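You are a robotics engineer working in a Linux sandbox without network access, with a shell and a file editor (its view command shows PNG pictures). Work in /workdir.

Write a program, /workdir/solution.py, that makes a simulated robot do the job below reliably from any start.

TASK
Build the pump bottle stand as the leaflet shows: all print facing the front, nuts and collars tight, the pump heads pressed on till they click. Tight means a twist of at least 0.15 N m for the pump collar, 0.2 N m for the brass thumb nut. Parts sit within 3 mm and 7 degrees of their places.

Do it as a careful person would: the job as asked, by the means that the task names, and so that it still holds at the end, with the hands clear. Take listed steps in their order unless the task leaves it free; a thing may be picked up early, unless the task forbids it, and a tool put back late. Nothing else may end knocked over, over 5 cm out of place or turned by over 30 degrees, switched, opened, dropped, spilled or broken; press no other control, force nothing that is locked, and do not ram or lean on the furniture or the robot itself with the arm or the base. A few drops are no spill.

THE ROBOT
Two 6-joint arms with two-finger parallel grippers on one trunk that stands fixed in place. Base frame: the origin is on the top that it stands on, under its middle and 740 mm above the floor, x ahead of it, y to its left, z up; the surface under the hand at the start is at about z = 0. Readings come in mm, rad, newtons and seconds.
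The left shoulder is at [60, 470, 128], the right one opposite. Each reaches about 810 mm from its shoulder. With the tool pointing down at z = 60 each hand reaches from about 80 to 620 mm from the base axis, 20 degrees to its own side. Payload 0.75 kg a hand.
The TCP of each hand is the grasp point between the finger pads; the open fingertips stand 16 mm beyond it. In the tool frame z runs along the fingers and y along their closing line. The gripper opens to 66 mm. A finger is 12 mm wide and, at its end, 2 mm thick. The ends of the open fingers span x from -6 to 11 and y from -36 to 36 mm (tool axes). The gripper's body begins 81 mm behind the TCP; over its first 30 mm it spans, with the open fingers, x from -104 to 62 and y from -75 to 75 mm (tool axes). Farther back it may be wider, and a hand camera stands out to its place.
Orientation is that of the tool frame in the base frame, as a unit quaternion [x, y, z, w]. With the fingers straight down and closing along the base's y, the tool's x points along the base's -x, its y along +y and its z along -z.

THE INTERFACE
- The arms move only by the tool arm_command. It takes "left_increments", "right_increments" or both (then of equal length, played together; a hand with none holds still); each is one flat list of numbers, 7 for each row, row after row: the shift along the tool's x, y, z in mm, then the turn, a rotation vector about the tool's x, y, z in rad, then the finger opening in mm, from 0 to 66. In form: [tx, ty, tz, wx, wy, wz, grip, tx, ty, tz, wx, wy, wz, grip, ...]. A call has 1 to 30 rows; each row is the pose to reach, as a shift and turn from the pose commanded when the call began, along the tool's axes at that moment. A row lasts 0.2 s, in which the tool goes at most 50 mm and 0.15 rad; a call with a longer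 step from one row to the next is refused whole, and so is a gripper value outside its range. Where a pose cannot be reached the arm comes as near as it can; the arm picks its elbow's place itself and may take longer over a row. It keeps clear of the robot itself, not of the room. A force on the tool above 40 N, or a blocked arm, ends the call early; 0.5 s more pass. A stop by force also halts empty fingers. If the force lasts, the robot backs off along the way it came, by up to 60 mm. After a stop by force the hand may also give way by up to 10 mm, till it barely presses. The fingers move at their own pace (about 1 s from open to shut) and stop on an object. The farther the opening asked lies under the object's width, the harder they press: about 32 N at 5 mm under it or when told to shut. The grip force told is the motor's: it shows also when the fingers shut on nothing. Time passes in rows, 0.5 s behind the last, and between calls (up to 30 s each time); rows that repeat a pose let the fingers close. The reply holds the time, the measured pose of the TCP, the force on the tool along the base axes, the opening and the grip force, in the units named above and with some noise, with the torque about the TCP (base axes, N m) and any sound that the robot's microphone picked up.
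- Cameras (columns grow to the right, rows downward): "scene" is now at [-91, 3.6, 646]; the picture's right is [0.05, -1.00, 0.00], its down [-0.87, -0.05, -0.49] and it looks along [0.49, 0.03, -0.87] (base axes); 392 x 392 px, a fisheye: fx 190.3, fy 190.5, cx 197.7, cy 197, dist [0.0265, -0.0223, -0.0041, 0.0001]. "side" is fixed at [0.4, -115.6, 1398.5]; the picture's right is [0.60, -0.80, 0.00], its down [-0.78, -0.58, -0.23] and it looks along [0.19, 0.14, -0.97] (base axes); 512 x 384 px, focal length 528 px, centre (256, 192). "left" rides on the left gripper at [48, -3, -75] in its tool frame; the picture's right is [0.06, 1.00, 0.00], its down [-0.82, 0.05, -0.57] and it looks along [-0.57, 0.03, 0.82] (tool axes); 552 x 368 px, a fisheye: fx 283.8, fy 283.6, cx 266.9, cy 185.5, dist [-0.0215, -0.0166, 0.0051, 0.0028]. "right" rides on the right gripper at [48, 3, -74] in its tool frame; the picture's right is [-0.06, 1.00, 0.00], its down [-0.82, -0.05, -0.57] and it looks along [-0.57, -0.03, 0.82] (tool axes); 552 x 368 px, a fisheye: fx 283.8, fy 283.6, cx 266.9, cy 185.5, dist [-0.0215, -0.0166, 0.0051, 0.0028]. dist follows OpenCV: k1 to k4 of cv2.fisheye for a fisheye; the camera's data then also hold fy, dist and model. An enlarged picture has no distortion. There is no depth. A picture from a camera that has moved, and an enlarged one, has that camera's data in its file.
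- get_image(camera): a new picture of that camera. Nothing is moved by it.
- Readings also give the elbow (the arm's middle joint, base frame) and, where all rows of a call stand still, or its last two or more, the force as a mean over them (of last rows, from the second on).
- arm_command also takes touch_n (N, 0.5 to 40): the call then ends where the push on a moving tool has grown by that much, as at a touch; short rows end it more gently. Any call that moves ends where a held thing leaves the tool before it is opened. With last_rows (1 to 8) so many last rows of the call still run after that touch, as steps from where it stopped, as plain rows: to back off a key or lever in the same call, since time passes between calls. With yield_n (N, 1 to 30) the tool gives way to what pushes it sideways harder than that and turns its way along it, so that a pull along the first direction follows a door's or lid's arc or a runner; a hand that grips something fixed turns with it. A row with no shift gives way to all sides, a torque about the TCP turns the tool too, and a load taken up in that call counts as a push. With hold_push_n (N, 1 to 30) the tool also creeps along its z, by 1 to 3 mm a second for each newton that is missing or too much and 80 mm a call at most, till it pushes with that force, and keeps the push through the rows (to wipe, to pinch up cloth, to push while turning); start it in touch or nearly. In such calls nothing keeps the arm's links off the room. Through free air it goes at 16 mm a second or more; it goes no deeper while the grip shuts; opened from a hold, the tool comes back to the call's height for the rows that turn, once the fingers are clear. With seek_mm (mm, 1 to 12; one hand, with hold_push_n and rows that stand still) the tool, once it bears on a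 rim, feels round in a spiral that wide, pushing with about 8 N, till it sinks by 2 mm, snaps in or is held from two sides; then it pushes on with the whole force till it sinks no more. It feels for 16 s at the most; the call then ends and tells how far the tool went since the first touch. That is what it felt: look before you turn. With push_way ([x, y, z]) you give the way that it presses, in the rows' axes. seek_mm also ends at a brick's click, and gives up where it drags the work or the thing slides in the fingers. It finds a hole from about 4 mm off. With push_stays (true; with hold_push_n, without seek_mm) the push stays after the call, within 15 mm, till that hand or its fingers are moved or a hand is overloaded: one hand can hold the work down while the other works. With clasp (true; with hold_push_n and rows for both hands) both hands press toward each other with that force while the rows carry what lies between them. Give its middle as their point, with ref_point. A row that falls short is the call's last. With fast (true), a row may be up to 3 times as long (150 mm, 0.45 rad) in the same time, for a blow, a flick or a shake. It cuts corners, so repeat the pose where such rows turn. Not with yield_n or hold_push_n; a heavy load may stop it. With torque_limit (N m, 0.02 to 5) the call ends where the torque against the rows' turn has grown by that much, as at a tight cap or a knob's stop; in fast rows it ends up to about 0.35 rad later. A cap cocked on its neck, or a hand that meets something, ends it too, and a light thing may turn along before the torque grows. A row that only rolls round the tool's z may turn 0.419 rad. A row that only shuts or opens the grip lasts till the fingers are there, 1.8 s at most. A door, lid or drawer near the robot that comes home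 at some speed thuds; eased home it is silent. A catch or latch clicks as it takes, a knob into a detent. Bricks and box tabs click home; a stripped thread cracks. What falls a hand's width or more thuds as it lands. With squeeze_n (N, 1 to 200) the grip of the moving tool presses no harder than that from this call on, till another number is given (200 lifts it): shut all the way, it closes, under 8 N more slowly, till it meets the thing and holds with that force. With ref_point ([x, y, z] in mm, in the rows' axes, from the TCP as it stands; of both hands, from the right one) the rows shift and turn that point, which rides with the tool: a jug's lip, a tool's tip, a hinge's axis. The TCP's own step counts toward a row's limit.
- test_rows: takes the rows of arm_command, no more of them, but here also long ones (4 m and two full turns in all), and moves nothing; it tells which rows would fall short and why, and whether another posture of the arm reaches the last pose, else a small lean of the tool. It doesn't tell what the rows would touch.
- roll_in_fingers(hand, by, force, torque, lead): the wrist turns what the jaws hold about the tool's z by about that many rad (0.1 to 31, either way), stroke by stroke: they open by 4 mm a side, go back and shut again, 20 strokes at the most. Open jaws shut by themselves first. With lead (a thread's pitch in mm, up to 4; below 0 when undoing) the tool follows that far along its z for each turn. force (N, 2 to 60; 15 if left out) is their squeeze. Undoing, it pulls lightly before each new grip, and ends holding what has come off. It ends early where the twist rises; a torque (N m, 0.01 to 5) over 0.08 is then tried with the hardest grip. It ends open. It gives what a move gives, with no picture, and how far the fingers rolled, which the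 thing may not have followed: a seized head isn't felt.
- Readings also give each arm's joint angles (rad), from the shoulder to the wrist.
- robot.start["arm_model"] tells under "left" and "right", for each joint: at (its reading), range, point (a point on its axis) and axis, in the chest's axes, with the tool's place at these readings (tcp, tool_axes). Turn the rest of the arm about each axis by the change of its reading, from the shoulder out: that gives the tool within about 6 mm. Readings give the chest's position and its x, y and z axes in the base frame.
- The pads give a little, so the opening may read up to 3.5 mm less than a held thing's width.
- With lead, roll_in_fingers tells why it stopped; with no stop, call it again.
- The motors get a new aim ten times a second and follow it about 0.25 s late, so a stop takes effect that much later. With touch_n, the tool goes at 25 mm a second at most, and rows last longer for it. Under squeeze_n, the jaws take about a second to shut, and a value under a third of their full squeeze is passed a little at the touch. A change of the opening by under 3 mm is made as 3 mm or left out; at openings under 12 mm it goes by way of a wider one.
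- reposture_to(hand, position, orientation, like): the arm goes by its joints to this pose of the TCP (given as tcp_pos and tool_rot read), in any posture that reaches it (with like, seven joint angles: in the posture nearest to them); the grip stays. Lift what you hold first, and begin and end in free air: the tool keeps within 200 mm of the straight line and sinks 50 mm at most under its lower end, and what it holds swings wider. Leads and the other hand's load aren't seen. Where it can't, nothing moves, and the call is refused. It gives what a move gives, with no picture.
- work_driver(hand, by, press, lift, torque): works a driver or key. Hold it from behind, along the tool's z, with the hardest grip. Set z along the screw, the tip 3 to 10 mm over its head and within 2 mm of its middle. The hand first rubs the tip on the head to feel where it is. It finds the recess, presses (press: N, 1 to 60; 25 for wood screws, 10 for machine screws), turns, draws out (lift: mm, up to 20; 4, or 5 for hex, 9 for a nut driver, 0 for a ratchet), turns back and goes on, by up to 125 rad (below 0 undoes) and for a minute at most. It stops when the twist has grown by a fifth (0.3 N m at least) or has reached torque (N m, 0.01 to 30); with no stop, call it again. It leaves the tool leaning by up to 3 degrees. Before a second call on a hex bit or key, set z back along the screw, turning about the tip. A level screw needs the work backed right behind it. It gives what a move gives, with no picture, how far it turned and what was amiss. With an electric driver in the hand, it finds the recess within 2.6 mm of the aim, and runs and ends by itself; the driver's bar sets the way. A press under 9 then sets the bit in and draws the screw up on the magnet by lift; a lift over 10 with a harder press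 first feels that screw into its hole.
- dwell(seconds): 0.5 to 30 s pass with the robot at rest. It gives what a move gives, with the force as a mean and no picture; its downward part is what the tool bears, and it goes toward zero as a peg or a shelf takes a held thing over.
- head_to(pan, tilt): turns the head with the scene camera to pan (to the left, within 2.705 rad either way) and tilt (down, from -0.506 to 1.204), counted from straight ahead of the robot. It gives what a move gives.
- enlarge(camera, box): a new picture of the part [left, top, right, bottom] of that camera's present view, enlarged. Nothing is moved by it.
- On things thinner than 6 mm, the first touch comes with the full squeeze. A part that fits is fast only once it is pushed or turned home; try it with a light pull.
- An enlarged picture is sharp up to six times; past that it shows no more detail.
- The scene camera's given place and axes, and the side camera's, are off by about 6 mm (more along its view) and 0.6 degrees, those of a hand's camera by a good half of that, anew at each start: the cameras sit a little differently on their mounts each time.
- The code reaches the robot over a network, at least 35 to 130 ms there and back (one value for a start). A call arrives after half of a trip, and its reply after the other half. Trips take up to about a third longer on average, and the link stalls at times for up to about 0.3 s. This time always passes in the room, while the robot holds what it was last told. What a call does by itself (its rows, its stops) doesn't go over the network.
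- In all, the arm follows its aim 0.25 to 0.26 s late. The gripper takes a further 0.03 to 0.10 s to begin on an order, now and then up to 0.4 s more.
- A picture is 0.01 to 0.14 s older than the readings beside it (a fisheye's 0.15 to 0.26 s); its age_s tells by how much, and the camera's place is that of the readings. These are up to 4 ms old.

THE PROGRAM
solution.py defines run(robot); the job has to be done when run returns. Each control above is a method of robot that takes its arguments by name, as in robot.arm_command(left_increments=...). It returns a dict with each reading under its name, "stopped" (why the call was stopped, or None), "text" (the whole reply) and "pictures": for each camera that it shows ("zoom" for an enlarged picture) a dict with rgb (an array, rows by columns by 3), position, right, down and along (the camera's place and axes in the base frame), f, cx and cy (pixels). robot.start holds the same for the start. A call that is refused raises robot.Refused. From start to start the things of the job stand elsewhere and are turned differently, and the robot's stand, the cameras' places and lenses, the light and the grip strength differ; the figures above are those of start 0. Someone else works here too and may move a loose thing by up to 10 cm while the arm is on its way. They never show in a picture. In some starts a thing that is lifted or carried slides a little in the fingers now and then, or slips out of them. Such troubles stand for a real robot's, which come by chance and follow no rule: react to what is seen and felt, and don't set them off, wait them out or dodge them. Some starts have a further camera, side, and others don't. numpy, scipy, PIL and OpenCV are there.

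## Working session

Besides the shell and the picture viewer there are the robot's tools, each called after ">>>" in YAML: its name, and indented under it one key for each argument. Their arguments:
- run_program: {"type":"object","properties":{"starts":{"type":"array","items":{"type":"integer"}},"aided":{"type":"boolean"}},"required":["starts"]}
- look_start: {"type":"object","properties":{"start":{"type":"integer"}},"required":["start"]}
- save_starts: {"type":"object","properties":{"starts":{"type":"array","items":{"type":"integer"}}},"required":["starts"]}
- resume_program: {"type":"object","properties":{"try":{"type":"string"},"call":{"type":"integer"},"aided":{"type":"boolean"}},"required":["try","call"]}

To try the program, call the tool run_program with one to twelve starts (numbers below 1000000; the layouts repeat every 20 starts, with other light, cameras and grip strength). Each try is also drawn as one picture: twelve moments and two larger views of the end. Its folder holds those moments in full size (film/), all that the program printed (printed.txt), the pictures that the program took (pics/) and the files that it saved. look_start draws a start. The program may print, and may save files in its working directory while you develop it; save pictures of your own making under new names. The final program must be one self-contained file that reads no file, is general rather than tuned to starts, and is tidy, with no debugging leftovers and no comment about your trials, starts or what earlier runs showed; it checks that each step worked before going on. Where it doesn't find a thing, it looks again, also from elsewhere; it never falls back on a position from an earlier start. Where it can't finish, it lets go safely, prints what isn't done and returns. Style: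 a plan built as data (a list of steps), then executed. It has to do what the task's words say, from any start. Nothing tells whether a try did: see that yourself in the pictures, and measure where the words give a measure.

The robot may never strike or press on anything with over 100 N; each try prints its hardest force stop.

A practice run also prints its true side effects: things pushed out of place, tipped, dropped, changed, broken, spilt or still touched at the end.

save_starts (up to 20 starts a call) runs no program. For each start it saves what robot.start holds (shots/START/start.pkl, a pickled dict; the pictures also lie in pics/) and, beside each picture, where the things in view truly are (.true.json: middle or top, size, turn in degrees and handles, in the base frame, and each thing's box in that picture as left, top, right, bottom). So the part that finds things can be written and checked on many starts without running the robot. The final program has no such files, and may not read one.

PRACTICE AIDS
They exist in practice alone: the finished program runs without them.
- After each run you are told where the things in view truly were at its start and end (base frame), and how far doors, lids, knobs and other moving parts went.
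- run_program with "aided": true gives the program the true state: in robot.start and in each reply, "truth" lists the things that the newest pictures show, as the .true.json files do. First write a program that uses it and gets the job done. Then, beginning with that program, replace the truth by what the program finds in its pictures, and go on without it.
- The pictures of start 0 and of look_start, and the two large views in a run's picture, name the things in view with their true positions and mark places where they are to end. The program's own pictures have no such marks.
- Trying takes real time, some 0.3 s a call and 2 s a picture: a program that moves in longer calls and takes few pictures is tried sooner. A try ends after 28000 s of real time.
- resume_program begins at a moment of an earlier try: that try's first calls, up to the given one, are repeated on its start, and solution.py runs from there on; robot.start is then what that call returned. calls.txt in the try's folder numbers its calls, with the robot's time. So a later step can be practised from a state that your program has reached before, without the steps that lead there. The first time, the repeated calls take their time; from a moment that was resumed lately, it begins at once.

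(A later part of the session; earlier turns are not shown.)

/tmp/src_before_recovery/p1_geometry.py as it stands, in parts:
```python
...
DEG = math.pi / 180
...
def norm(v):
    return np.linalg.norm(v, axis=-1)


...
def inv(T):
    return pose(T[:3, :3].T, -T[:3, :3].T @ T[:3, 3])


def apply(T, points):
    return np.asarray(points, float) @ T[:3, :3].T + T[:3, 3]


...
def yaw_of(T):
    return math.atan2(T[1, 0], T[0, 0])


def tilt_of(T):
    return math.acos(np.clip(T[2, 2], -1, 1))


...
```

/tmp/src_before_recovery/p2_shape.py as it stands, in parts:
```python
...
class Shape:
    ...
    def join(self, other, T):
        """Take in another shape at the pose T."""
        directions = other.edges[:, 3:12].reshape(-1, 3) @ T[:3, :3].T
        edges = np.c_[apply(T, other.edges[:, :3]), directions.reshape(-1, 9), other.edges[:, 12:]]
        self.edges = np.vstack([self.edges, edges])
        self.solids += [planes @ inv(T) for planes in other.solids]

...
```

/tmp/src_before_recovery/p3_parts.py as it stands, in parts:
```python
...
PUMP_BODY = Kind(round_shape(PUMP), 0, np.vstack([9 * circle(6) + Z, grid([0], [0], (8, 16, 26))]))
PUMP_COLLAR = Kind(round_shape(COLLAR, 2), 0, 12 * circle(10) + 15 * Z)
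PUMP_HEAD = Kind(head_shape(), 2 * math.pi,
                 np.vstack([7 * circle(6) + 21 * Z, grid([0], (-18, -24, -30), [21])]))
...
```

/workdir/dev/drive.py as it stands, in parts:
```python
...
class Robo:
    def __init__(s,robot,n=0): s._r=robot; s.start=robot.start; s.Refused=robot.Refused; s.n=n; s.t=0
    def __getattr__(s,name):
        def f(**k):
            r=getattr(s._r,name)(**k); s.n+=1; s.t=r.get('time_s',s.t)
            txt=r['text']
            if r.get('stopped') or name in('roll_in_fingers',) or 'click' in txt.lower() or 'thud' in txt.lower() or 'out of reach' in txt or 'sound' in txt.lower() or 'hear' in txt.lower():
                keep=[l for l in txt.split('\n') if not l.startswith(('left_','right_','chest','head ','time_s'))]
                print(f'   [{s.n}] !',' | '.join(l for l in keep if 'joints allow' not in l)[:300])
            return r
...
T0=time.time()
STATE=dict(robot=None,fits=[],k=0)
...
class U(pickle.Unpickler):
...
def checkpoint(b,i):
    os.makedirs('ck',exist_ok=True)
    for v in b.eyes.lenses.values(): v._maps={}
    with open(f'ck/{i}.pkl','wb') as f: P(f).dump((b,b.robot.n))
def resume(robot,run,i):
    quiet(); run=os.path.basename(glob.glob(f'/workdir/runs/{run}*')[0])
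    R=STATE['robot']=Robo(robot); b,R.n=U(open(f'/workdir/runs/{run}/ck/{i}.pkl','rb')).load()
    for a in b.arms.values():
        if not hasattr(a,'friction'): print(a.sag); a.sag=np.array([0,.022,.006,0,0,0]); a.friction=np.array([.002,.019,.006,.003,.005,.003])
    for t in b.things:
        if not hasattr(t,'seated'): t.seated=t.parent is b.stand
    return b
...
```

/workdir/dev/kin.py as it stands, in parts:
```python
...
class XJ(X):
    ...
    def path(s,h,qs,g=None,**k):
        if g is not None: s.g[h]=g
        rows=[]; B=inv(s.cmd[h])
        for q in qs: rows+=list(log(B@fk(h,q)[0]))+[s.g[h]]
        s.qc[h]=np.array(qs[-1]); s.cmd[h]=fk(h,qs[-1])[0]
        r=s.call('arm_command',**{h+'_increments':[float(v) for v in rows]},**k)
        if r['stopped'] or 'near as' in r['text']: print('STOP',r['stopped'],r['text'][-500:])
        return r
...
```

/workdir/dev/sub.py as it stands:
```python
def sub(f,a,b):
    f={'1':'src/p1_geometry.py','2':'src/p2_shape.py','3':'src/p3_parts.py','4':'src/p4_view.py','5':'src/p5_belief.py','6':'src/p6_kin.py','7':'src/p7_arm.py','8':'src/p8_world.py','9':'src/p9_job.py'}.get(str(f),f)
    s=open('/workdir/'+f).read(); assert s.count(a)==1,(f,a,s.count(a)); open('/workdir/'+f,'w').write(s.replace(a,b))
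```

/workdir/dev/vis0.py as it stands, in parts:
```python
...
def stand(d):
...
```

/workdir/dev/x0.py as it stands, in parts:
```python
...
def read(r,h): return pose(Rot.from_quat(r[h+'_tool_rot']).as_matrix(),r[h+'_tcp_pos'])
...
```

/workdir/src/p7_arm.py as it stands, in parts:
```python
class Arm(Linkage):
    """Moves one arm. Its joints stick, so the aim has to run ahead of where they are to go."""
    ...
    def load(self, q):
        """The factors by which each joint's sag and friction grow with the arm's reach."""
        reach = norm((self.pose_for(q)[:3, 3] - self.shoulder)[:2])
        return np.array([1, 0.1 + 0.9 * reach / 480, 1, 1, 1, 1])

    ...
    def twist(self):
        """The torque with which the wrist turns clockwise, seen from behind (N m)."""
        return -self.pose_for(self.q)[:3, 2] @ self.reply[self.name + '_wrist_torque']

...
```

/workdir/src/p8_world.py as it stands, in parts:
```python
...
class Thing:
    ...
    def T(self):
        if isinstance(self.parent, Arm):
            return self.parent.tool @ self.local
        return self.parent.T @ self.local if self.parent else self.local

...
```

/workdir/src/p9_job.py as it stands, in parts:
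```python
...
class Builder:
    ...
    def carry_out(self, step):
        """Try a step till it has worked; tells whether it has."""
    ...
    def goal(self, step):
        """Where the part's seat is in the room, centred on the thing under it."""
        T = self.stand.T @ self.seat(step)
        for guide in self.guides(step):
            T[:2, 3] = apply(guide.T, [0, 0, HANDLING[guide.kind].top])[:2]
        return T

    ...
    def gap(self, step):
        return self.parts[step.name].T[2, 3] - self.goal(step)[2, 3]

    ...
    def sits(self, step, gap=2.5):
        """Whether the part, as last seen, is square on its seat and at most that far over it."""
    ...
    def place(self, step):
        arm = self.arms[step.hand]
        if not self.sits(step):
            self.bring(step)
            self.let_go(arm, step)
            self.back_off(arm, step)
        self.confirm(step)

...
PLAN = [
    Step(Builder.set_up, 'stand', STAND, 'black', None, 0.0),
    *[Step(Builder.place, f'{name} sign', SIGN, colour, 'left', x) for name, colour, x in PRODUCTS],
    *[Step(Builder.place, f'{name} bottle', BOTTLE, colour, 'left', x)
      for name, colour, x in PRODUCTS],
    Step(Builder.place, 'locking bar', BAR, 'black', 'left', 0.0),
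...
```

```bash
cd /workdir; PYTHONPATH=dev python3 - <<'E'
from sub import sub
sub(8,"""        self.base = inv(self.pivot) @ T
""","""        self.base, self.seated = inv(self.pivot) @ T, False
""")
E
python3 - <<'E'
s=open('/workdir/dev/drive.py').read()
s=s[:s.index('def resume(')]
s=s.replace("s.n+=1; s.t=r.get('time_s',s.t)\n","s.n+=1; s.t=r.get('time_s',s.t)\n            if r.get('truth'): s.truth=r['truth']\n").replace("s.n=n; s.t=0","s.n=n; s.t=0; s.truth=[]")
s+='''
def hook(cls,name):
    def deco(f):
        old=getattr(cls,name); setattr(cls,name,lambda self,*a,**k:f(old,self,*a,**k))
    return deco
def N(): return STATE['robot'].n
def truth(word='',near=None,r=40):
    return '; '.join(f"{t['name']} {t['centre']} y{t.get('yaw')} t{t.get('tilt')}" for t in STATE['robot'].truth if word in t['name'] and (near is None or norm(np.array(t['centre'][:2])-near[:2])<r))
def word(step): return {PUMP_BODY:'pump body',PUMP_COLLAR:'collar',PUMP_HEAD:'head'}.get(step.kind,step.name)
@hook(Builder,'carry_out')
def _(old,b,s):
    i=PLAN.index(s); checkpoint(b,i); print(f'== {i} {s.name} call {N()} t={b.robot.t:.0f} real {time.time()-T0:.0f} cpu {time.process_time():.0f}')
    if i>=STATE.get('stop',99): return False
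    return old(b,s)
@hook(Builder,'recover')
def _(old,b,s):
    print(f'!! recover [{N()}]',[(a.name,a.opening,a.held and a.held.name) for a in b.arms.values()],truth(word(s))); old(b,s)
    p=b.parts[s.name]; print(f'   [{N()}] recovered', p.known and p.T[:3,3], getattr(p.parent,'name',None),'|',truth(word(s)),'|',truth('stand'))
@hook(Builder,'spot')
def _(old,b,views,part,*a):
    r=old(b,views,part,*a)
    if not r or N()>12: print(f'   [{N()}] spot',part.name,r and (part.T[:3,3],round(yaw_of(part.T)/DEG),round(tilt_of(part.T)/DEG)))
    return r
@hook(Builder,'drag_post')
def _(old,b,post,place):
    print(f'   [{N()}] drag',b.stand.T[:2,3],round(yaw_of(b.stand.T)/DEG),post[0],place[:2]); old(b,post,place)
@hook(Builder,'sink')
def _(old,b,arm,s):
    r=old(b,arm,s); print(f'   [{N()}] sink',r,(inv(b.goal(s))@arm.held.T)[:3,3],arm.force); return r
@hook(Builder,'confirm')
def _(old,b,s):
    p=b.parts[s.name]; off=inv(b.goal(s))@p.T
    print(f'   [{N()}] CONFIRM {s.name}',b.sits(s),off[:3,3].round(1),f'tilt {tilt_of(off)/DEG:.1f} yaw {yaw_of(off)/DEG:.1f} |',truth(word(s),p.T[:3,3]),'|',truth('stand')); old(b,s)
@hook(Builder,'regrip')
def _(old,b,arm,s,*a,**k):
    old(b,arm,s,*a,**k); print(f'   [{N()}] regrip gap',b.gap(s).round(1),apply(inv(arm.tool),b.parts[s.name].T[:3,3]),'stand',b.stand.T[:2,3].round(),round(yaw_of(b.stand.T)/DEG,1))
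_twist=Arm.twist.fget; TW=[]
def twist_(a): v=_twist(a); TW.append((v,a.aim[5]-a.q[5],a.opening,*a.force)); return v
Arm.twist=property(twist_)
@hook(Builder,'tighten')
def _(old,b,arm,s):
    TW.clear(); r=old(b,arm,s); W=np.array(TW); print(f'   [{N()}] TWISTS {s.name}',r,W[:,0]); print('      lag',(W[:,1]*100).round(1),'open',W[:,2].round(1),'force',W[0,3:],W[-1,3:]); return r
@hook(Arm,'press')
def _(old,a):
    n=N(); r=old(a); print(f'   [{N()}] PRESS',r,N()-n-1,'steps'); return r
def quiet():
    f=open('log.txt','w',buffering=1); sys.stdout=f
def resume(robot,run,i):
    quiet(); run=os.path.basename(glob.glob(f'/workdir/runs/{run}*')[0])
    R=STATE['robot']=Robo(robot); b,R.n=U(open(f'/workdir/runs/{run}/ck/{i}.pkl','rb')).load(); return b
def steps(b,first,last=19):
    for s in PLAN[first:last]:
        if not b.carry_out(s): return False
    checkpoint(b,last); print(f'== end call {N()} t={b.robot.t:.0f} real {time.time()-T0:.0f}'); return True
def full(robot):
    quiet(); R=STATE['robot']=Robo(robot)
    try: lib.run(R)
    except Exception: traceback.print_exc(file=sys.stdout)
    print(f'== end call {N()} t={R.t:.0f} real {time.time()-T0:.0f} cpu {time.process_time():.0f}')
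'''
open('/workdir/dev/drive.py','w').write(s)
E
cat > solution.py <<'E'
import sys; sys.path.insert(0,'/workdir/dev')
import drive
def run(robot): drive.full(robot)
E
python3 -c "
import sys; sys.path.insert(0,'dev')
import drive"; python3 -m pyflakes --version 2>&1 | head -1; cat > dev/make.sh <<'E'
#!/bin/sh
cat /workdir/src/p*.py > ${1:-/workdir/solution.py}
E
chmod +x dev/make.sh; dev/make.sh /tmp/all.py; wc /tmp/all.py; df -h /workdir | tail -1; du -sh runs
```

```text
python3.13: No module named pyflakes
 1816 10079 84348 /tmp/all.py
/dev/vda        252G  3.7G   78G   5% /
2.0G	runs
```

>>> run_program:
  starts: [200,201,202,203,204,205,206,207,208,209]
  aided: true

```text
start 200: the program ran to its end; ended at 1898 s after 1027 calls; force stops 0; side effects: none; picture: runs/047_start200/film.png
truly, at the start (base frame, mm): bottle stand middle [267.0, 8.0, 62.0], turned 158.0 degrees; shampoo bottle middle [380.0, 325.0, 65.0], turned -93.0 degrees; shampoo sign middle [201.0, 266.0, 17.0], turned -93.0 degrees; pump body middle [393.0, -185.0, 72.0], turned -89.0 degrees; conditioner bottle middle [375.0, 241.0, 65.0], turned -93.0 degrees; conditioner sign middle [209.0, 406.0, 17.0], turned -93.0 degrees; pump body middle [394.0, -255.0, 72.0], turned -89.0 degrees; body wash bottle middle [385.0, 409.0, 65.0], turned -93.0 degrees; body wash sign middle [205.0, 336.0, 17.0], turned -93.0 degrees; pump body middle [395.0, -325.0, 72.0], turned -89.0 degrees; locking bar middle [280.0, 331.0, 18.0], turned -93.0 degrees; pump collar middle [258.0, -187.0, 13.0], turned -89.0 degrees; pump head middle [317.0, -186.0, 17.0], turned -89.0 degrees; pump collar middle [259.0, -257.0, 13.0], turned -89.0 degrees; pump head middle [318.0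, -256.0, 17.0], turned -89.0 degrees; pump collar middle [260.0, -327.0, 13.0], turned -89.0 degrees
truly, at the end (base frame, mm): bottle stand middle [240.0, -5.0, 62.0], turned 160.0 degrees; shampoo bottle middle [299.0, -26.0, 69.0], turned 159.0 degrees; shampoo sign middle [311.0, 10.0, 21.0], turned 160.0 degrees; conditioner bottle middle [240.0, -6.0, 69.0], turned 159.0 degrees; conditioner sign middle [253.0, 31.0, 21.0], turned 160.0 degrees; pump body middle [241.0, -6.0, 96.0], turned -50.0 degrees; body wash bottle middle [182.0, 15.0, 69.0], turned 159.0 degrees; body wash sign middle [195.0, 51.0, 21.0], turned 161.0 degrees; pump body middle [182.0, 16.0, 96.0], turned -50.0 degrees; locking bar middle [240.0, -5.0, 110.0], turned -19.0 degrees; pump collar middle [299.0, -26.0, 128.0], turned -74.0 degrees; pump head middle [318.0, -187.0, 17.0], turned -89.0 degrees; pump collar middle [240.0, -6.0, 128.0], turned -93.0 degrees; pump head middle [319.0, -257.0, 17.0], turned -89.0 degrees; pump collar middle [182.0, 15.0, 128.0], turned -30.0 degrees; pump head middle [319.0, -327.0, 17.0], turned -89.0 degrees

start 201: the program ran to its end; ended at 1934 s after 982 calls; force stops 0; side effects: none; picture: runs/047_start201/film.png
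truly, at the start (base frame, mm): bottle stand middle [326.0, 76.0, 62.0], turned -119.0 degrees; shampoo bottle middle [400.0, 385.0, 65.0], turned 72.0 degrees; shampoo sign middle [217.0, 309.0, 17.0], turned -90.0 degrees; pump body middle [440.0, -150.0, 72.0], turned -90.0 degrees; conditioner bottle middle [396.0, 267.0, 65.0], turned 171.0 degrees; conditioner sign middle [218.0, 449.0, 17.0], turned -90.0 degrees; pump body middle [440.0, -220.0, 72.0], turned -90.0 degrees; body wash bottle middle [393.0, 462.0, 65.0], turned -90.0 degrees; body wash sign middle [218.0, 379.0, 17.0], turned -90.0 degrees; pump body middle [440.0, -290.0, 72.0], turned -90.0 degrees; locking bar middle [293.0, 379.0, 18.0], turned -90.0 degrees; pump collar middle [305.0, -150.0, 13.0], turned -90.0 degrees; pump head middle [364.0, -150.0, 17.0], turned -90.0 degrees; pump collar middle [305.0, -220.0, 13.0], turned -90.0 degrees; pump head middle [364.0, -220.0, 17.0], turned -90.0 degrees; pump collar middle [305.0, -290.0, 13.0], turned -90.0 degrees
truly, at the end (base frame, mm): bottle stand middle [241.0, -1.0, 62.0], turned 160.0 degrees; shampoo bottle middle [300.0, -22.0, 69.0], turned 160.0 degrees; shampoo sign middle [312.0, 15.0, 21.0], turned 160.0 degrees; pump body middle [300.0, -22.0, 96.0], turned -58.0 degrees; conditioner bottle middle [241.0, -1.0, 69.0], turned 160.0 degrees; conditioner sign middle [254.0, 35.0, 21.0], turned 161.0 degrees; pump body middle [241.0, -1.0, 96.0], turned -44.0 degrees; body wash bottle middle [183.0, 20.0, 69.0], turned 159.0 degrees; body wash sign middle [195.0, 56.0, 21.0], turned 161.0 degrees; pump body middle [183.0, 20.0, 96.0], turned -41.0 degrees; locking bar middle [240.0, -1.0, 110.0], turned -20.0 degrees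; pump collar middle [300.0, -22.0, 128.0], turned -114.0 degrees; pump head middle [245.0, 10.0, 163.0], turned 161.0 degrees; pump collar middle [241.0, -1.0, 128.0], turned -22.0 degrees; pump head middle [186.0, 31.0, 162.0], turned 160.0 degrees; pump collar middle [183.0, 20.0, 128.0], turned -32.0 degrees

start 202: the program ran to its end; ended at 2625 s after 1565 calls; force stops 0; side effects: none; picture: runs/047_start202/film.png
truly, at the start (base frame, mm): bottle stand middle [307.0, -96.0, 62.0], turned -93.0 degrees; shampoo bottle middle [396.0, 245.0, 65.0], turned -83.0 degrees; shampoo sign middle [232.0, 153.0, 17.0], turned -83.0 degrees; pump body middle [440.0, -300.0, 72.0], turned -90.0 degrees; conditioner bottle middle [389.0, 177.0, 65.0], turned -83.0 degrees; conditioner sign middle [214.0, 292.0, 17.0], turned -83.0 degrees; pump body middle [440.0, -370.0, 72.0], turned -90.0 degrees; body wash bottle middle [386.0, 328.0, 65.0], turned -83.0 degrees; body wash sign middle [223.0, 223.0, 17.0], turned -83.0 degrees; pump body middle [440.0, -440.0, 72.0], turned -90.0 degrees; locking bar middle [297.0, 232.0, 18.0], turned -83.0 degrees; pump collar middle [305.0, -300.0, 13.0], turned -90.0 degrees; pump head middle [364.0, -300.0, 17.0], turned -90.0 degrees; pump collar middle [305.0, -370.0, 13.0], turned -90.0 degrees; pump head middle [364.0, -370.0, 17.0], turned -90.0 degrees; pump collar middle [305.0, -440.0, 13.0], turned -90.0 degrees
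truly, at the end (base frame, mm): bottle stand middle [233.0, -12.0, 62.0], turned 162.0 degrees; shampoo bottle middle [292.0, -32.0, 69.0], turned 160.0 degrees; shampoo sign middle [304.0, 4.0, 21.0], turned 162.0 degrees; pump body middle [175.0, 7.0, 96.0], turned -51.0 degrees; conditioner bottle middle [233.0, -13.0, 69.0], turned 160.0 degrees; conditioner sign middle [245.0, 24.0, 21.0], turned 162.0 degrees; pump body middle [292.0, -32.0, 96.0], turned -34.0 degrees; body wash bottle middle [174.0, 7.0, 69.0], turned 160.0 degrees; body wash sign middle [186.0, 43.0, 21.0], turned 162.0 degrees; pump body middle [233.0, -12.0, 96.0], turned -30.0 degrees; locking bar middle [233.0, -13.0, 110.0], turned -18.0 degrees; pump collar middle [292.0, -32.0, 128.0], turned -28.0 degrees; pump head middle [364.0, -300.0, 17.0], turned -90.0 degrees; pump collar middle [174.0, 7.0, 128.0], turned -34.0 degrees; pump head middle [364.0, -370.0, 17.0], turned -90.0 degrees; pump collar middle [233.0, -13.0, 128.0], turned -30.0 degrees

start 203: the program ran to its end; ended at 1836 s after 977 calls; force stops 0; side effects: none; picture: runs/047_start203/film.png
truly, at the start (base frame, mm): bottle stand middle [258.0, 15.0, 62.0], turned -86.0 degrees; shampoo bottle middle [383.0, 330.0, 65.0], turned -91.0 degrees; shampoo sign middle [207.0, 263.0, 17.0], turned -91.0 degrees; pump body middle [390.0, -200.0, 72.0], turned -90.0 degrees; conditioner bottle middle [382.0, 246.0, 65.0], turned -91.0 degrees; conditioner sign middle [209.0, 403.0, 17.0], turned -91.0 degrees; pump body middle [390.0, -270.0, 72.0], turned -90.0 degrees; body wash bottle middle [385.0, 414.0, 65.0], turned -91.0 degrees; body wash sign middle [208.0, 333.0, 17.0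], turned -91.0 degrees; pump body middle [390.0, -340.0, 72.0], turned -90.0 degrees; locking bar middle [283.0, 332.0, 18.0], turned -91.0 degrees; pump collar middle [255.0, -200.0, 13.0], turned -90.0 degrees; pump head middle [314.0, -200.0, 17.0], turned -90.0 degrees; pump collar middle [255.0, -270.0, 13.0], turned -90.0 degrees; pump head middle [314.0, -270.0, 17.0], turned -90.0 degrees; pump collar middle [255.0, -340.0, 13.0], turned -90.0 degrees
truly, at the end (base frame, mm): bottle stand middle [245.0, -1.0, 62.0], turned 157.0 degrees; shampoo bottle middle [302.0, -26.0, 69.0], turned 156.0 degrees; shampoo sign middle [317.0, 9.0, 21.0], turned 157.0 degrees; pump body middle [244.0, -1.0, 96.0], turned -70.0 degrees; conditioner bottle middle [245.0, -1.0, 69.0], turned 156.0 degrees; conditioner sign middle [260.0, 33.0, 21.0], turned 157.0 degrees; pump body middle [302.0, -26.0, 96.0], turned -54.0 degrees; body wash bottle middle [188.0, 23.0, 69.0], turned 156.0 degrees; body wash sign middle [203.0, 58.0, 21.0], turned 156.0 degrees; pump body middle [188.0, 23.0, 96.0], turned -39.0 degrees; locking bar middle [245.0, -1.0, 110.0], turned -24.0 degrees; pump collar middle [302.0, -26.0, 128.0], turned -34.0 degrees; pump head middle [306.0, -16.0, 163.0], turned 158.0 degrees; pump collar middle [245.0, -1.0, 128.0], turned -34.0 degrees; pump head middle [249.0, 9.0, 163.0], turned 157.0 degrees; pump collar middle [188.0, 23.0, 128.0], turned -34.0 degrees

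start 204: the program ran to its end; ended at 839 s after 415 calls; force stops 0; side effects: none; picture: runs/047_start204/film.png
truly, at the start (base frame, mm): bottle stand middle [288.0, 32.0, 62.0], turned -91.0 degrees; shampoo bottle middle [425.0, 325.0, 65.0], turned -90.0 degrees; shampoo sign middle [250.0, 255.0, 17.0], turned -90.0 degrees; pump body middle [440.0, -200.0, 72.0], turned -90.0 degrees; conditioner bottle middle [426.0, 261.0, 65.0], turned 22.0 degrees; conditioner sign middle [250.0, 395.0, 17.0], turned -90.0 degrees; pump body middle [440.0, -270.0, 72.0], turned -90.0 degrees; body wash bottle middle [425.0, 409.0, 65.0], turned -90.0 degrees; body wash sign middle [250.0, 325.0, 17.0], turned -90.0 degrees; pump body middle [440.0, -340.0, 72.0], turned -90.0 degrees; locking bar middle [325.0, 325.0, 18.0], turned -90.0 degrees; pump collar middle [305.0, -200.0, 13.0], turned -90.0 degrees; pump head middle [364.0, -200.0, 17.0], turned -90.0 degrees; pump collar middle [305.0, -270.0, 13.0], turned -90.0 degrees; pump head middle [364.0, -270.0, 17.0], turned -90.0 degrees; pump collar middle [305.0, -340.0, 13.0], turned -90.0 degrees
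truly, at the end (base frame, mm): bottle stand middle [244.0, 119.0, 62.0], turned 160.0 degrees; shampoo bottle middle [302.0, 98.0, 69.0], turned 160.0 degrees; shampoo sign middle [315.0, 134.0, 21.0], turned 160.0 degrees; pump body middle [440.0, -200.0, 72.0], turned -90.0 degrees; conditioner bottle middle [244.0, 119.0, 69.0], turned 160.0 degrees; conditioner sign middle [257.0, 155.0, 21.0], turned 161.0 degrees; pump body middle [440.0, -270.0, 72.0], turned -90.0 degrees; body wash bottle middle [186.0, 139.0, 69.0], turned 160.0 degrees; body wash sign middle [198.0, 176.0, 21.0], turned 160.0 degrees; pump body middle [440.0, -340.0, 72.0], turned -90.0 degrees; locking bar middle [336.0, 352.0, 18.0], turned -94.0 degrees; pump collar middle [305.0, -200.0, 13.0], turned -90.0 degrees; pump head middle [364.0, -200.0, 17.0], turned -90.0 degrees; pump collar middle [305.0, -270.0, 13.0], turned -90.0 degrees; pump head middle [364.0, -270.0, 17.0], turned -90.0 degrees; pump collar middle [305.0, -340.0, 13.0], turned -90.0 degrees

start 205: the program ran to its end; ended at 1805 s after 956 calls; force stops 1, the hardest at 40 N; side effects: none; picture: runs/047_start205/film.png
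truly, at the start (base frame, mm): bottle stand middle [297.0, 18.0, 62.0], turned -61.0 degrees; shampoo bottle middle [408.0, 341.0, 65.0], turned -71.0 degrees; shampoo sign middle [223.0, 253.0, 17.0], turned -88.0 degrees; pump body middle [440.0, -200.0, 72.0], turned -90.0 degrees; conditioner bottle middle [398.0, 245.0, 65.0], turned -88.0 degrees; conditioner sign middle [218.0, 393.0, 17.0], turned -88.0 degrees; pump body middle [440.0, -270.0, 72.0], turned -90.0 degrees; body wash bottle middle [393.0, 413.0, 65.0], turned -88.0 degrees; body wash sign middle [220.0, 323.0, 17.0], turned -88.0 degrees; pump body middle [440.0, -340.0, 72.0], turned -90.0 degrees; locking bar middle [295.0, 326.0, 18.0], turned -88.0 degrees; pump collar middle [305.0, -200.0, 13.0], turned -90.0 degrees; pump head middle [364.0, -200.0, 17.0], turned -90.0 degrees; pump collar middle [305.0, -270.0, 13.0], turned -90.0 degrees; pump head middle [364.0, -270.0, 17.0], turned -90.0 degrees; pump collar middle [305.0, -340.0, 13.0], turned -90.0 degrees
truly, at the end (base frame, mm): bottle stand middle [231.0, -1.0, 62.0], turned 159.0 degrees; shampoo bottle middle [289.0, -23.0, 69.0], turned 158.0 degrees; shampoo sign middle [302.0, 13.0, 21.0], turned 159.0 degrees; pump body middle [288.0, -23.0, 96.0], turned -54.0 degrees; conditioner bottle middle [231.0, -1.0, 69.0], turned 158.0 degrees; conditioner sign middle [244.0, 34.0, 21.0], turned 159.0 degrees; pump body middle [231.0, -1.0, 96.0], turned -59.0 degrees; body wash bottle middle [172.0, 21.0, 69.0], turned 159.0 degrees; body wash sign middle [186.0, 57.0, 21.0], turned 159.0 degrees; pump body middle [172.0, 21.0, 96.0], turned -36.0 degrees; locking bar middle [230.0, -1.0, 110.0], turned -21.0 degrees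; pump collar middle [289.0, -23.0, 128.0], turned -91.0 degrees; pump head middle [364.0, -200.0, 17.0], turned -90.0 degrees; pump collar middle [231.0, -1.0, 128.0], turned -37.0 degrees; pump head middle [364.0, -270.0, 17.0], turned -90.0 degrees; pump collar middle [305.0, -340.0, 13.0], turned -90.0 degrees

start 206: the program ran to its end; ended at 2186 s after 1051 calls; force stops 0; side effects: none; picture: runs/047_start206/film.png
truly, at the start (base frame, mm): bottle stand middle [341.0, 9.0, 62.0], turned -99.0 degrees; shampoo bottle middle [413.0, 327.0, 65.0], turned -91.0 degrees; shampoo sign middle [237.0, 260.0, 17.0], turned -91.0 degrees; pump body middle [440.0, -200.0, 72.0], turned -90.0 degrees; conditioner bottle middle [412.0, 243.0, 65.0], turned -91.0 degrees; conditioner sign middle [239.0, 400.0, 17.0], turned -91.0 degrees; pump body middle [440.0, -270.0, 72.0], turned -90.0 degrees; body wash bottle middle [414.0, 411.0, 65.0], turned -91.0 degrees; body wash sign middle [238.0, 330.0, 17.0], turned -91.0 degrees; pump body middle [440.0, -340.0, 72.0], turned -90.0 degrees; locking bar middle [313.0, 328.0, 18.0], turned -91.0 degrees; pump collar middle [305.0, -200.0, 13.0], turned -90.0 degrees; pump head middle [364.0, -200.0, 17.0], turned -90.0 degrees; pump collar middle [305.0, -270.0, 13.0], turned -90.0 degrees; pump head middle [364.0, -270.0, 17.0], turned -90.0 degrees; pump collar middle [305.0, -340.0, 13.0], turned -90.0 degrees
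truly, at the end (base frame, mm): bottle stand middle [239.0, -1.0, 62.0], turned 160.0 degrees; shampoo bottle middle [298.0, -22.0, 69.0], turned 160.0 degrees; shampoo sign middle [310.0, 14.0, 21.0], turned 161.0 degrees; pump body middle [298.0, -22.0, 96.0], turned -49.0 degrees; conditioner bottle middle [239.0, -1.0, 69.0], turned 159.0 degrees; conditioner sign middle [252.0, 34.0, 21.0], turned 160.0 degrees; pump body middle [239.0, -1.0, 96.0], turned -51.0 degrees; body wash bottle middle [181.0, 19.0, 69.0], turned 160.0 degrees; body wash sign middle [193.0, 56.0, 21.0], turned 160.0 degrees; pump body middle [181.0, 20.0, 96.0], turned -35.0 degrees; locking bar middle [239.0, -1.0, 110.0], turned -19.0 degrees; pump collar middle [298.0, -22.0, 128.0], turned -28.0 degrees; pump head middle [302.0, -12.0, 163.0], turned 161.0 degrees; pump collar middle [239.0, -1.0, 128.0], turned -30.0 degrees; pump head middle [185.0, 30.0, 162.0], turned 162.0 degrees; pump collar middle [181.0, 19.0, 128.0], turned -29.0 degrees

start 207: the program ran to its end; ended at 1767 s after 910 calls; force stops 0; side effects: none; picture: runs/047_start207/film.png
truly, at the start (base frame, mm): bottle stand middle [334.0, 21.0, 62.0], turned -79.0 degrees; shampoo bottle middle [408.0, 325.0, 65.0], turned -93.0 degrees; shampoo sign middle [229.0, 265.0, 17.0], turned -93.0 degrees; pump body middle [440.0, -200.0, 72.0], turned -90.0 degrees; conditioner bottle middle [403.0, 241.0, 65.0], turned -93.0 degrees; conditioner sign middle [237.0, 405.0, 17.0], turned -93.0 degrees; pump body middle [440.0, -270.0, 72.0], turned -90.0 degrees; body wash bottle middle [413.0, 409.0, 65.0], turned -93.0 degrees; body wash sign middle [233.0, 335.0, 17.0],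 turned -93.0 degrees; pump body middle [440.0, -340.0, 72.0], turned -90.0 degrees; locking bar middle [308.0, 331.0, 18.0], turned -93.0 degrees; pump collar middle [305.0, -200.0, 13.0], turned -90.0 degrees; pump head middle [364.0, -200.0, 17.0], turned -90.0 degrees; pump collar middle [305.0, -270.0, 13.0], turned -90.0 degrees; pump head middle [364.0, -270.0, 17.0], turned -90.0 degrees; pump collar middle [305.0, -340.0, 13.0], turned -90.0 degrees
truly, at the end (base frame, mm): bottle stand middle [246.0, -9.0, 62.0], turned 157.0 degrees; shampoo bottle middle [304.0, -34.0, 69.0], turned 156.0 degrees; shampoo sign middle [318.0, 2.0, 21.0], turned 157.0 degrees; conditioner bottle middle [246.0, -9.0, 69.0], turned 156.0 degrees; conditioner sign middle [261.0, 26.0, 21.0], turned 157.0 degrees; pump body middle [246.0, -10.0, 96.0], turned -55.0 degrees; body wash bottle middle [189.0, 15.0, 69.0], turned 157.0 degrees; body wash sign middle [204.0, 51.0, 21.0], turned 157.0 degrees; pump body middle [188.0, 15.0, 96.0], turned -39.0 degrees; locking bar middle [246.0, -9.0, 110.0], turned -23.0 degrees; pump collar middle [304.0, -34.0, 128.0], turned -90.0 degrees; pump head middle [308.0, -23.0, 163.0], turned 157.0 degrees; pump collar middle [246.0, -9.0, 128.0], turned -33.0 degrees; pump head middle [250.0, 0.0, 163.0], turned 156.0 degrees; pump collar middle [189.0, 15.0, 128.0], turned -30.0 degrees; pump head middle [193.0, 25.0, 162.0], turned 157.0 degrees

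start 208: the program ran to its end; ended at 671 s after 309 calls; force stops 0; side effects: none; picture: runs/047_start208/film.png
truly, at the start (base frame, mm): bottle stand middle [331.0, 15.0, 62.0], turned -143.0 degrees; shampoo bottle middle [387.0, 332.0, 65.0], turned 111.0 degrees; shampoo sign middle [231.0, 257.0, 17.0], turned -89.0 degrees; pump body middle [440.0, -200.0, 72.0], turned -90.0 degrees; conditioner bottle middle [417.0, 225.0, 65.0], turned -33.0 degrees; conditioner sign middle [230.0, 397.0, 17.0], turned -89.0 degrees; pump body middle [440.0, -270.0, 72.0], turned -90.0 degrees; body wash bottle middle [404.0, 413.0, 65.0], turned -89.0 degrees; body wash sign middle [231.0, 327.0, 17.0], turned -89.0 degrees; pump body middle [440.0, -340.0, 72.0], turned -90.0 degrees; locking bar middle [306.0, 328.0, 18.0], turned -89.0 degrees; pump collar middle [305.0, -200.0, 13.0], turned -90.0 degrees; pump head middle [364.0, -200.0, 17.0], turned -90.0 degrees; pump collar middle [305.0, -270.0, 13.0], turned -90.0 degrees; pump head middle [364.0, -270.0, 17.0], turned -90.0 degrees; pump collar middle [305.0, -340.0, 13.0], turned -90.0 degrees
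truly, at the end (base frame, mm): bottle stand middle [238.0, 8.0, 62.0], turned 161.0 degrees; shampoo bottle middle [297.0, -13.0, 69.0], turned 161.0 degrees; shampoo sign middle [309.0, 23.0, 21.0], turned 161.0 degrees; pump body middle [440.0, -200.0, 72.0], turned -90.0 degrees; conditioner bottle middle [237.0, 8.0, 69.0], turned 161.0 degrees; pump body middle [440.0, -270.0, 72.0], turned -90.0 degrees; body wash bottle middle [179.0, 29.0, 69.0], turned 161.0 degrees; body wash sign middle [192.0, 64.0, 21.0], turned 161.0 degrees; pump body middle [440.0, -340.0, 72.0], turned -90.0 degrees; locking bar middle [307.0, 327.0, 18.0], turned -89.0 degrees; pump collar middle [305.0, -200.0, 13.0], turned -90.0 degrees; pump head middle [364.0, -200.0, 17.0], turned -90.0 degrees; pump collar middle [305.0, -270.0, 13.0], turned -90.0 degrees; pump head middle [364.0, -270.0, 17.0], turned -90.0 degrees; pump collar middle [305.0, -340.0, 13.0], turned -90.0 degrees; pump head middle [364.0, -340.0, 17.0], turned -90.0 degrees

start 209: the program ran to its end; ended at 1727 s after 892 calls; force stops 0; side effects: none; picture: runs/047_start209/film.png
truly, at the start (base frame, mm): bottle stand middle [341.0, 5.0, 62.0], turned 28.0 degrees; shampoo bottle middle [417.0, 315.0, 65.0], turned -92.0 degrees; shampoo sign middle [240.0, 251.0, 17.0], turned -92.0 degrees; pump body middle [440.0, -200.0, 72.0], turned -90.0 degrees; conditioner bottle middle [403.0, 228.0, 65.0], turned 83.0 degrees; conditioner sign middle [244.0, 391.0, 17.0], turned -92.0 degrees; pump body middle [440.0, -270.0, 72.0], turned -90.0 degrees; body wash bottle middle [419.0, 399.0, 65.0], turned -92.0 degrees; body wash sign middle [242.0, 321.0, 17.0], turned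 -92.0 degrees; pump body middle [440.0, -340.0, 72.0], turned -90.0 degrees; locking bar middle [317.0, 318.0, 18.0], turned -92.0 degrees; pump collar middle [305.0, -200.0, 13.0], turned -90.0 degrees; pump head middle [364.0, -200.0, 17.0], turned -90.0 degrees; pump collar middle [305.0, -270.0, 13.0], turned -90.0 degrees; pump head middle [364.0, -270.0, 17.0], turned -90.0 degrees; pump collar middle [305.0, -340.0, 13.0], turned -90.0 degrees
truly, at the end (base frame, mm): bottle stand middle [244.0, -6.0, 62.0], turned 159.0 degrees; shampoo bottle middle [302.0, -28.0, 69.0], turned 158.0 degrees; shampoo sign middle [315.0, 8.0, 21.0], turned 159.0 degrees; conditioner bottle middle [244.0, -6.0, 69.0], turned 158.0 degrees; conditioner sign middle [258.0, 29.0, 21.0], turned 159.0 degrees; pump body middle [244.0, -6.0, 96.0], turned -53.0 degrees; body wash bottle middle [186.0, 16.0, 69.0], turned 159.0 degrees; body wash sign middle [199.0, 51.0, 21.0], turned 160.0 degrees; pump body middle [186.0, 16.0, 96.0], turned -36.0 degrees; locking bar middle [244.0, -5.0, 110.0], turned -21.0 degrees; pump collar middle [244.0, -6.0, 128.0], turned -30.0 degrees; pump head middle [306.0, -18.0, 163.0], turned 159.0 degrees; pump collar middle [302.0, -28.0, 128.0], turned -28.0 degrees; pump head middle [248.0, 4.0, 162.0], turned 159.0 degrees; pump collar middle [186.0, 16.0, 128.0], turned -44.0 degrees; pump head middle [190.0, 26.0, 162.0], turned 159.0 degrees
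```

```bash
cd /workdir; for r in runs/047_*; do echo "#### $r $(grep '^== end' $r/log.txt)"; grep -v '^   \|^==' $r/log.txt | cut -c1-150 | uniq -c | head -30; done
```

```text
#### runs/047_start200 == end call 1027 t=1898 real 3369 cpu 405
      1 conditioner bottle: the stand is not where it was seen
      1 !! recover [165] [('left', 22.8, 'conditioner bottle'), ('right', 66.0, None)] conditioner bottle [247.0, 9.0, 89.0] y160.0 t0
      1 conditioner pump collar: the conditioner pump collar is not where it was seen
      1 !! recover [705] [('left', 48.9, None), ('right', 43.8, None)] pump collar [299.0, -26.0, 128.0] y-74.0 t0; pump collar [227.0, -194.0, 13.0] y-91.0 t
      1 conditioner pump collar: the conditioner pump collar does not sit right
      1 !! recover [778] [('left', 48.9, None), ('right', 44.1, None)] pump collar [299.0, -26.0, 128.0] y-74.0 t0; pump collar [241.0, -5.0, 128.0] y-90.0 t0
      1 body wash pump collar: the body wash pump collar does not sit right
      1 !! recover [870] [('left', 48.9, None), ('right', 43.8, None)] pump collar [299.0, -26.0, 128.0] y-74.0 t0; pump collar [240.0, -6.0, 128.0] y-93.0 t0
      1 body wash pump collar: the body wash pump collar does not sit right
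      1 !! recover [898] [('left', 48.9, None), ('right', 43.8, None)] pump collar [299.0, -26.0, 128.0] y-74.0 t0; pump collar [240.0, -6.0, 128.0] y-93.0 t0
      1 body wash pump collar: the body wash pump collar does not sit right
      1 !! recover [934] [('left', 48.9, None), ('right', 43.8, None)] pump collar [299.0, -26.0, 128.0] y-74.0 t0; pump collar [240.0, -6.0, 128.0] y-93.0 t0
      1 body wash pump collar: the body wash pump collar does not sit right
      1 !! recover [962] [('left', 48.9, None), ('right', 43.8, None)] pump collar [299.0, -26.0, 128.0] y-74.0 t0; pump collar [240.0, -6.0, 128.0] y-93.0 t0
      1 body wash pump collar: the body wash pump collar does not sit right
      1 !! recover [994] [('left', 48.9, None), ('right', 43.8, None)] pump collar [299.0, -26.0, 128.0] y-74.0 t0; pump collar [240.0, -6.0, 128.0] y-93.0 t0
      1 body wash pump collar: the body wash pump collar does not sit right
      1 Not done: body wash pump collar, shampoo pump head, conditioner pump head, body wash pump head
#### runs/047_start201 == end call 982 t=1934 real 3278 cpu 395
      1 locking bar: the locking bar does not sit right
      1 !! recover [261] [('left', 49.0, None), ('right', 43.8, None)] locking bar [247.0, 10.0, 111.0] y-21.0 t0
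      1 left thumb nut: the left thumb nut is not where it was seen
      1 !! recover [273] [('left', 65.8, None), ('right', 43.8, None)] 
      1 right thumb nut: the right thumb nut is not where it was seen
      1 !! recover [377] [('left', 65.8, None), ('right', 45.5, None)] 
      1 shampoo pump collar: the shampoo pump collar is not where it was seen
      1 !! recover [570] [('left', 65.8, None), ('right', 51.6, None)] pump collar [292.0, -183.0, 13.0] y-84.0 t0; pump collar [300.0, -253.0, 13.0] y-84.0 t
      1 shampoo pump collar: the shampoo pump collar does not sit right
      1 !! recover [636] [('left', 65.8, None), ('right', 43.8, None)] pump collar [301.0, -20.0, 128.0] y-112.0 t0; pump collar [300.0, -253.0, 13.0] y-84.0 
      1 shampoo pump collar: the shampoo pump collar does not sit right
      1 !! recover [670] [('left', 65.8, None), ('right', 44.4, None)] pump collar [301.0, -20.0, 128.0] y-114.0 t0; pump collar [300.0, -253.0, 13.0] y-84.0 
      1 conditioner pump collar: the conditioner pump collar does not sit right
      1 !! recover [768] [('left', 65.8, None), ('right', 44.1, None)] pump collar [300.0, -21.0, 128.0] y-116.0 t0; pump collar [242.0, 0.0, 128.0] y-22.0 t0
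      1 conditioner pump collar: the conditioner pump collar does not sit right
      1 !! recover [800] [('left', 65.8, None), ('right', 44.1, None)] pump collar [300.0, -21.0, 128.0] y-116.0 t0; pump collar [242.0, 0.0, 128.0] y-22.0 t0
      1 Done.
#### runs/047_start202 == end call 1565 t=2625 real 4456 cpu 456
      1 stand: the right arm was stopped on its way
      1 !! recover [52] [('left', 66.0, None), ('right', 0.0, None)] bottle stand [234.0, -9.0, 62.0] y-132.0 t0
      1 shampoo sign: the shampoo sign is not where it was seen
      1 !! recover [109] [('left', 65.7, None), ('right', 43.7, None)] shampoo sign [239.0, 184.0, 17.0] y-84.0 t0
      1 conditioner sign: the conditioner sign is not where it was seen
      1 !! recover [148] [('left', 65.8, None), ('right', 43.7, None)] conditioner sign [225.0, 323.0, 17.0] y-84.0 t0
      1 left thumb nut: the left thumb nut does not sit right
      1 !! recover [453] [('left', 48.9, None), ('right', 37.4, None)] 
      1 right thumb nut: the right thumb nut does not sit right
      1 !! recover [683] [('left', 48.9, None), ('right', 36.9, None)] 
      1 right thumb nut: the right thumb nut does not sit right
      1 !! recover [812] [('left', 48.9, None), ('right', 37.4, None)] 
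      1 right thumb nut: the right thumb nut does not sit right
      1 !! recover [850] [('left', 48.9, None), ('right', 37.4, None)] 
      1 shampoo pump collar: the shampoo pump collar does not sit right
      1 !! recover [1087] [('left', 48.9, None), ('right', 43.7, None)] pump collar [293.0, -30.0, 128.0] y-29.0 t0; pump collar [305.0, -370.0, 13.0] y-90.0 
      1 shampoo pump collar: the shampoo pump collar does not sit right
      1 !! recover [1115] [('left', 48.9, None), ('right', 43.9, None)] pump collar [293.0, -30.0, 128.0] y-29.0 t0; pump collar [305.0, -370.0, 13.0] y-90.0 
      1 shampoo pump collar: the shampoo pump collar does not sit right
      1 !! recover [1155] [('left', 48.9, None), ('right', 43.9, None)] pump collar [293.0, -30.0, 128.0] y-30.0 t0; pump collar [305.0, -370.0, 13.0] y-90.0 
      1 conditioner pump collar: the conditioner pump collar does not sit right
      1 !! recover [1256] [('left', 48.9, None), ('right', 44.1, None)] pump collar [293.0, -31.0, 128.0] y-30.0 t0; pump collar [305.0, -370.0, 13.0] y-90.0 
      1 conditioner pump collar: the conditioner pump collar does not sit right
      1 !! recover [1290] [('left', 48.9, None), ('right', 44.1, None)] pump collar [293.0, -31.0, 128.0] y-30.0 t0; pump collar [305.0, -370.0, 13.0] y-90.0 
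      1 body wash pump collar: the body wash pump collar does not sit right
      1 !! recover [1395] [('left', 48.9, None), ('right', 44.2, None)] pump collar [292.0, -32.0, 128.0] y-28.0 t0; pump collar [174.0, 7.0, 128.0] y-28.0 t0
      1 body wash pump collar: the body wash pump collar does not sit right
      1 !! recover [1430] [('left', 48.9, None), ('right', 43.8, None)] pump collar [292.0, -32.0, 128.0] y-28.0 t0; pump collar [174.0, 7.0, 128.0] y-31.0 t0
      1 body wash pump collar: the body wash pump collar does not sit right
      1 !! recover [1459] [('left', 48.9, None), ('right', 43.8, None)] pump collar [292.0, -32.0, 128.0] y-28.0 t0; pump collar [174.0, 7.0, 128.0] y-33.0 t0
#### runs/047_start203 == end call 977 t=1836 real 3318 cpu 360
      1 shampoo pump collar: the shampoo pump collar does not sit right
      1 !! recover [640] [('left', 49.0, None), ('right', 44.1, None)] pump collar [302.0, -25.0, 128.0] y-35.0 t0; pump collar [255.0, -270.0, 13.0] y-90.0 t
      1 conditioner pump collar: the conditioner pump collar does not sit right
      1 !! recover [730] [('left', 49.0, None), ('right', 44.1, None)] pump collar [302.0, -26.0, 128.0] y-36.0 t0; pump collar [245.0, -1.0, 128.0] y-34.0 t0
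      1 body wash pump collar: the body wash pump collar does not sit right
      1 !! recover [836] [('left', 49.0, None), ('right', 43.9, None)] pump collar [302.0, -26.0, 128.0] y-36.0 t0; pump collar [245.0, -1.0, 128.0] y-34.0 t0
      1 Done.
#### runs/047_start204 == end call 415 t=839 real 1377 cpu 238
      1 stand: the right arm was stopped on its way
      1 !! recover [58] [('left', 66.0, None), ('right', 0.0, None)] bottle stand [260.0, 80.0, 62.0] y-101.0 t0
      1 locking bar: the stand is not where it was seen
      1 !! recover [346] [('left', 37.0, 'locking bar'), ('right', 11.9, None)] locking bar [244.0, 120.0, 140.0] y-20.0 t0
      1 locking bar: the stand is not where it was seen
      1 !! recover [358] [('left', 37.0, 'locking bar'), ('right', 11.9, None)] locking bar [243.0, 119.0, 137.0] y-20.0 t0
      1 locking bar: the stand is not where it was seen
      1 !! recover [370] [('left', 37.0, 'locking bar'), ('right', 11.9, None)] locking bar [244.0, 118.0, 137.0] y-20.0 t1
      1 locking bar: the stand is not where it was seen
      1 !! recover [382] [('left', 37.0, 'locking bar'), ('right', 11.9, None)] locking bar [244.0, 119.0, 139.0] y-20.0 t1
      1 locking bar: the stand is not where it was seen
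      1 !! recover [394] [('left', 37.0, 'locking bar'), ('right', 11.9, None)] locking bar [243.0, 117.0, 139.0] y-20.0 t1
      1 locking bar: the stand is not where it was seen
      1 Not done: locking bar, left thumb nut, right thumb nut, shampoo pump body, conditioner pump body, body wash pump body, shampoo pump collar, conditione
#### runs/047_start205 == end call 956 t=1805 real 2969 cpu 319
      1 stand: the left arm was stopped on its way
      1 !! recover [75] [('left', 10.3, None), ('right', 43.7, None)] bottle stand [271.0, -30.0, 62.0] y-169.0 t0
      1 conditioner pump collar: the conditioner pump collar does not sit right
      1 !! recover [787] [('left', 48.8, None), ('right', 44.3, None)] pump collar [289.0, -23.0, 128.0] y-91.0 t0; pump collar [231.0, -1.0, 128.0] y-32.0 t0
      1 conditioner pump collar: the conditioner pump collar does not sit right
      1 !! recover [816] [('left', 48.8, None), ('right', 43.9, None)] pump collar [289.0, -23.0, 128.0] y-91.0 t0; pump collar [231.0, -1.0, 128.0] y-35.0 t0
      1 conditioner pump collar: the conditioner pump collar does not sit right
      1 !! recover [849] [('left', 48.8, None), ('right', 43.9, None)] pump collar [289.0, -23.0, 128.0] y-91.0 t0; pump collar [231.0, -1.0, 128.0] y-35.0 t0
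      1 conditioner pump collar: the conditioner pump collar does not sit right
      1 !! recover [887] [('left', 48.8, None), ('right', 43.9, None)] pump collar [289.0, -23.0, 128.0] y-91.0 t0; pump collar [231.0, -1.0, 128.0] y-36.0 t0
      1 conditioner pump collar: the conditioner pump collar does not sit right
      1 !! recover [924] [('left', 48.8, None), ('right', 43.9, None)] pump collar [289.0, -23.0, 128.0] y-91.0 t0; pump collar [231.0, -1.0, 128.0] y-37.0 t0
      1 conditioner pump collar: the conditioner pump collar does not sit right
      1 Not done: conditioner pump collar, body wash pump collar, shampoo pump head, conditioner pump head, body wash pump head
#### runs/047_start206 == end call 1051 t=2186 real 4046 cpu 482
      1 locking bar: the locking bar does not sit right
      1 !! recover [265] [('left', 49.0, None), ('right', 43.7, None)] locking bar [244.0, 9.0, 111.0] y-19.0 t0
      1 shampoo pump body: the shampoo pump body does not go in
      1 !! recover [580] [('left', 49.0, None), ('right', 11.7, 'shampoo pump body')] pump body [300.0, -18.0, 96.0] y-47.0 t0; pump body [440.0, -270.0, 72.0
      1 shampoo pump body: the shampoo pump body does not go in
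      1 !! recover [650] [('left', 49.0, None), ('right', 11.7, 'shampoo pump body')] pump body [300.0, -18.0, 96.0] y-47.0 t0; pump body [440.0, -270.0, 72.0
      1 body wash pump collar: the body wash pump collar does not sit right
      1 !! recover [924] [('left', 49.0, None), ('right', 44.2, None)] pump collar [298.0, -22.0, 128.0] y-29.0 t0; pump collar [239.0, -1.0, 128.0] y-30.0 t0
      1 Done.
#### runs/047_start207 == end call 910 t=1767 real 3213 cpu 310
      1 Done.
#### runs/047_start208 == end call 309 t=670 real 1208 cpu 183
      1 locking bar: the stand is not where it was seen
      1 !! recover [240] [('left', 36.8, 'locking bar'), ('right', 43.8, None)] locking bar [237.0, 9.0, 134.0] y-19.0 t0
      1 locking bar: the stand is not where it was seen
      1 !! recover [252] [('left', 36.8, 'locking bar'), ('right', 43.8, None)] locking bar [237.0, 8.0, 136.0] y-19.0 t0
      1 locking bar: the stand is not where it was seen
      1 !! recover [264] [('left', 36.8, 'locking bar'), ('right', 43.8, None)] locking bar [238.0, 9.0, 134.0] y-20.0 t0
      1 locking bar: the stand is not where it was seen
      1 !! recover [276] [('left', 36.8, 'locking bar'), ('right', 43.8, None)] locking bar [237.0, 9.0, 136.0] y-20.0 t0
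      1 locking bar: the stand is not where it was seen
      1 !! recover [288] [('left', 36.8, 'locking bar'), ('right', 43.8, None)] locking bar [237.0, 9.0, 137.0] y-19.0 t0
      1 locking bar: the stand is not where it was seen
      1 Not done: locking bar, left thumb nut, right thumb nut, shampoo pump body, conditioner pump body, body wash pump body, shampoo pump collar, conditione
#### runs/047_start209 == end call 892 t=1727 real 3198 cpu 340
      1 Done.
```

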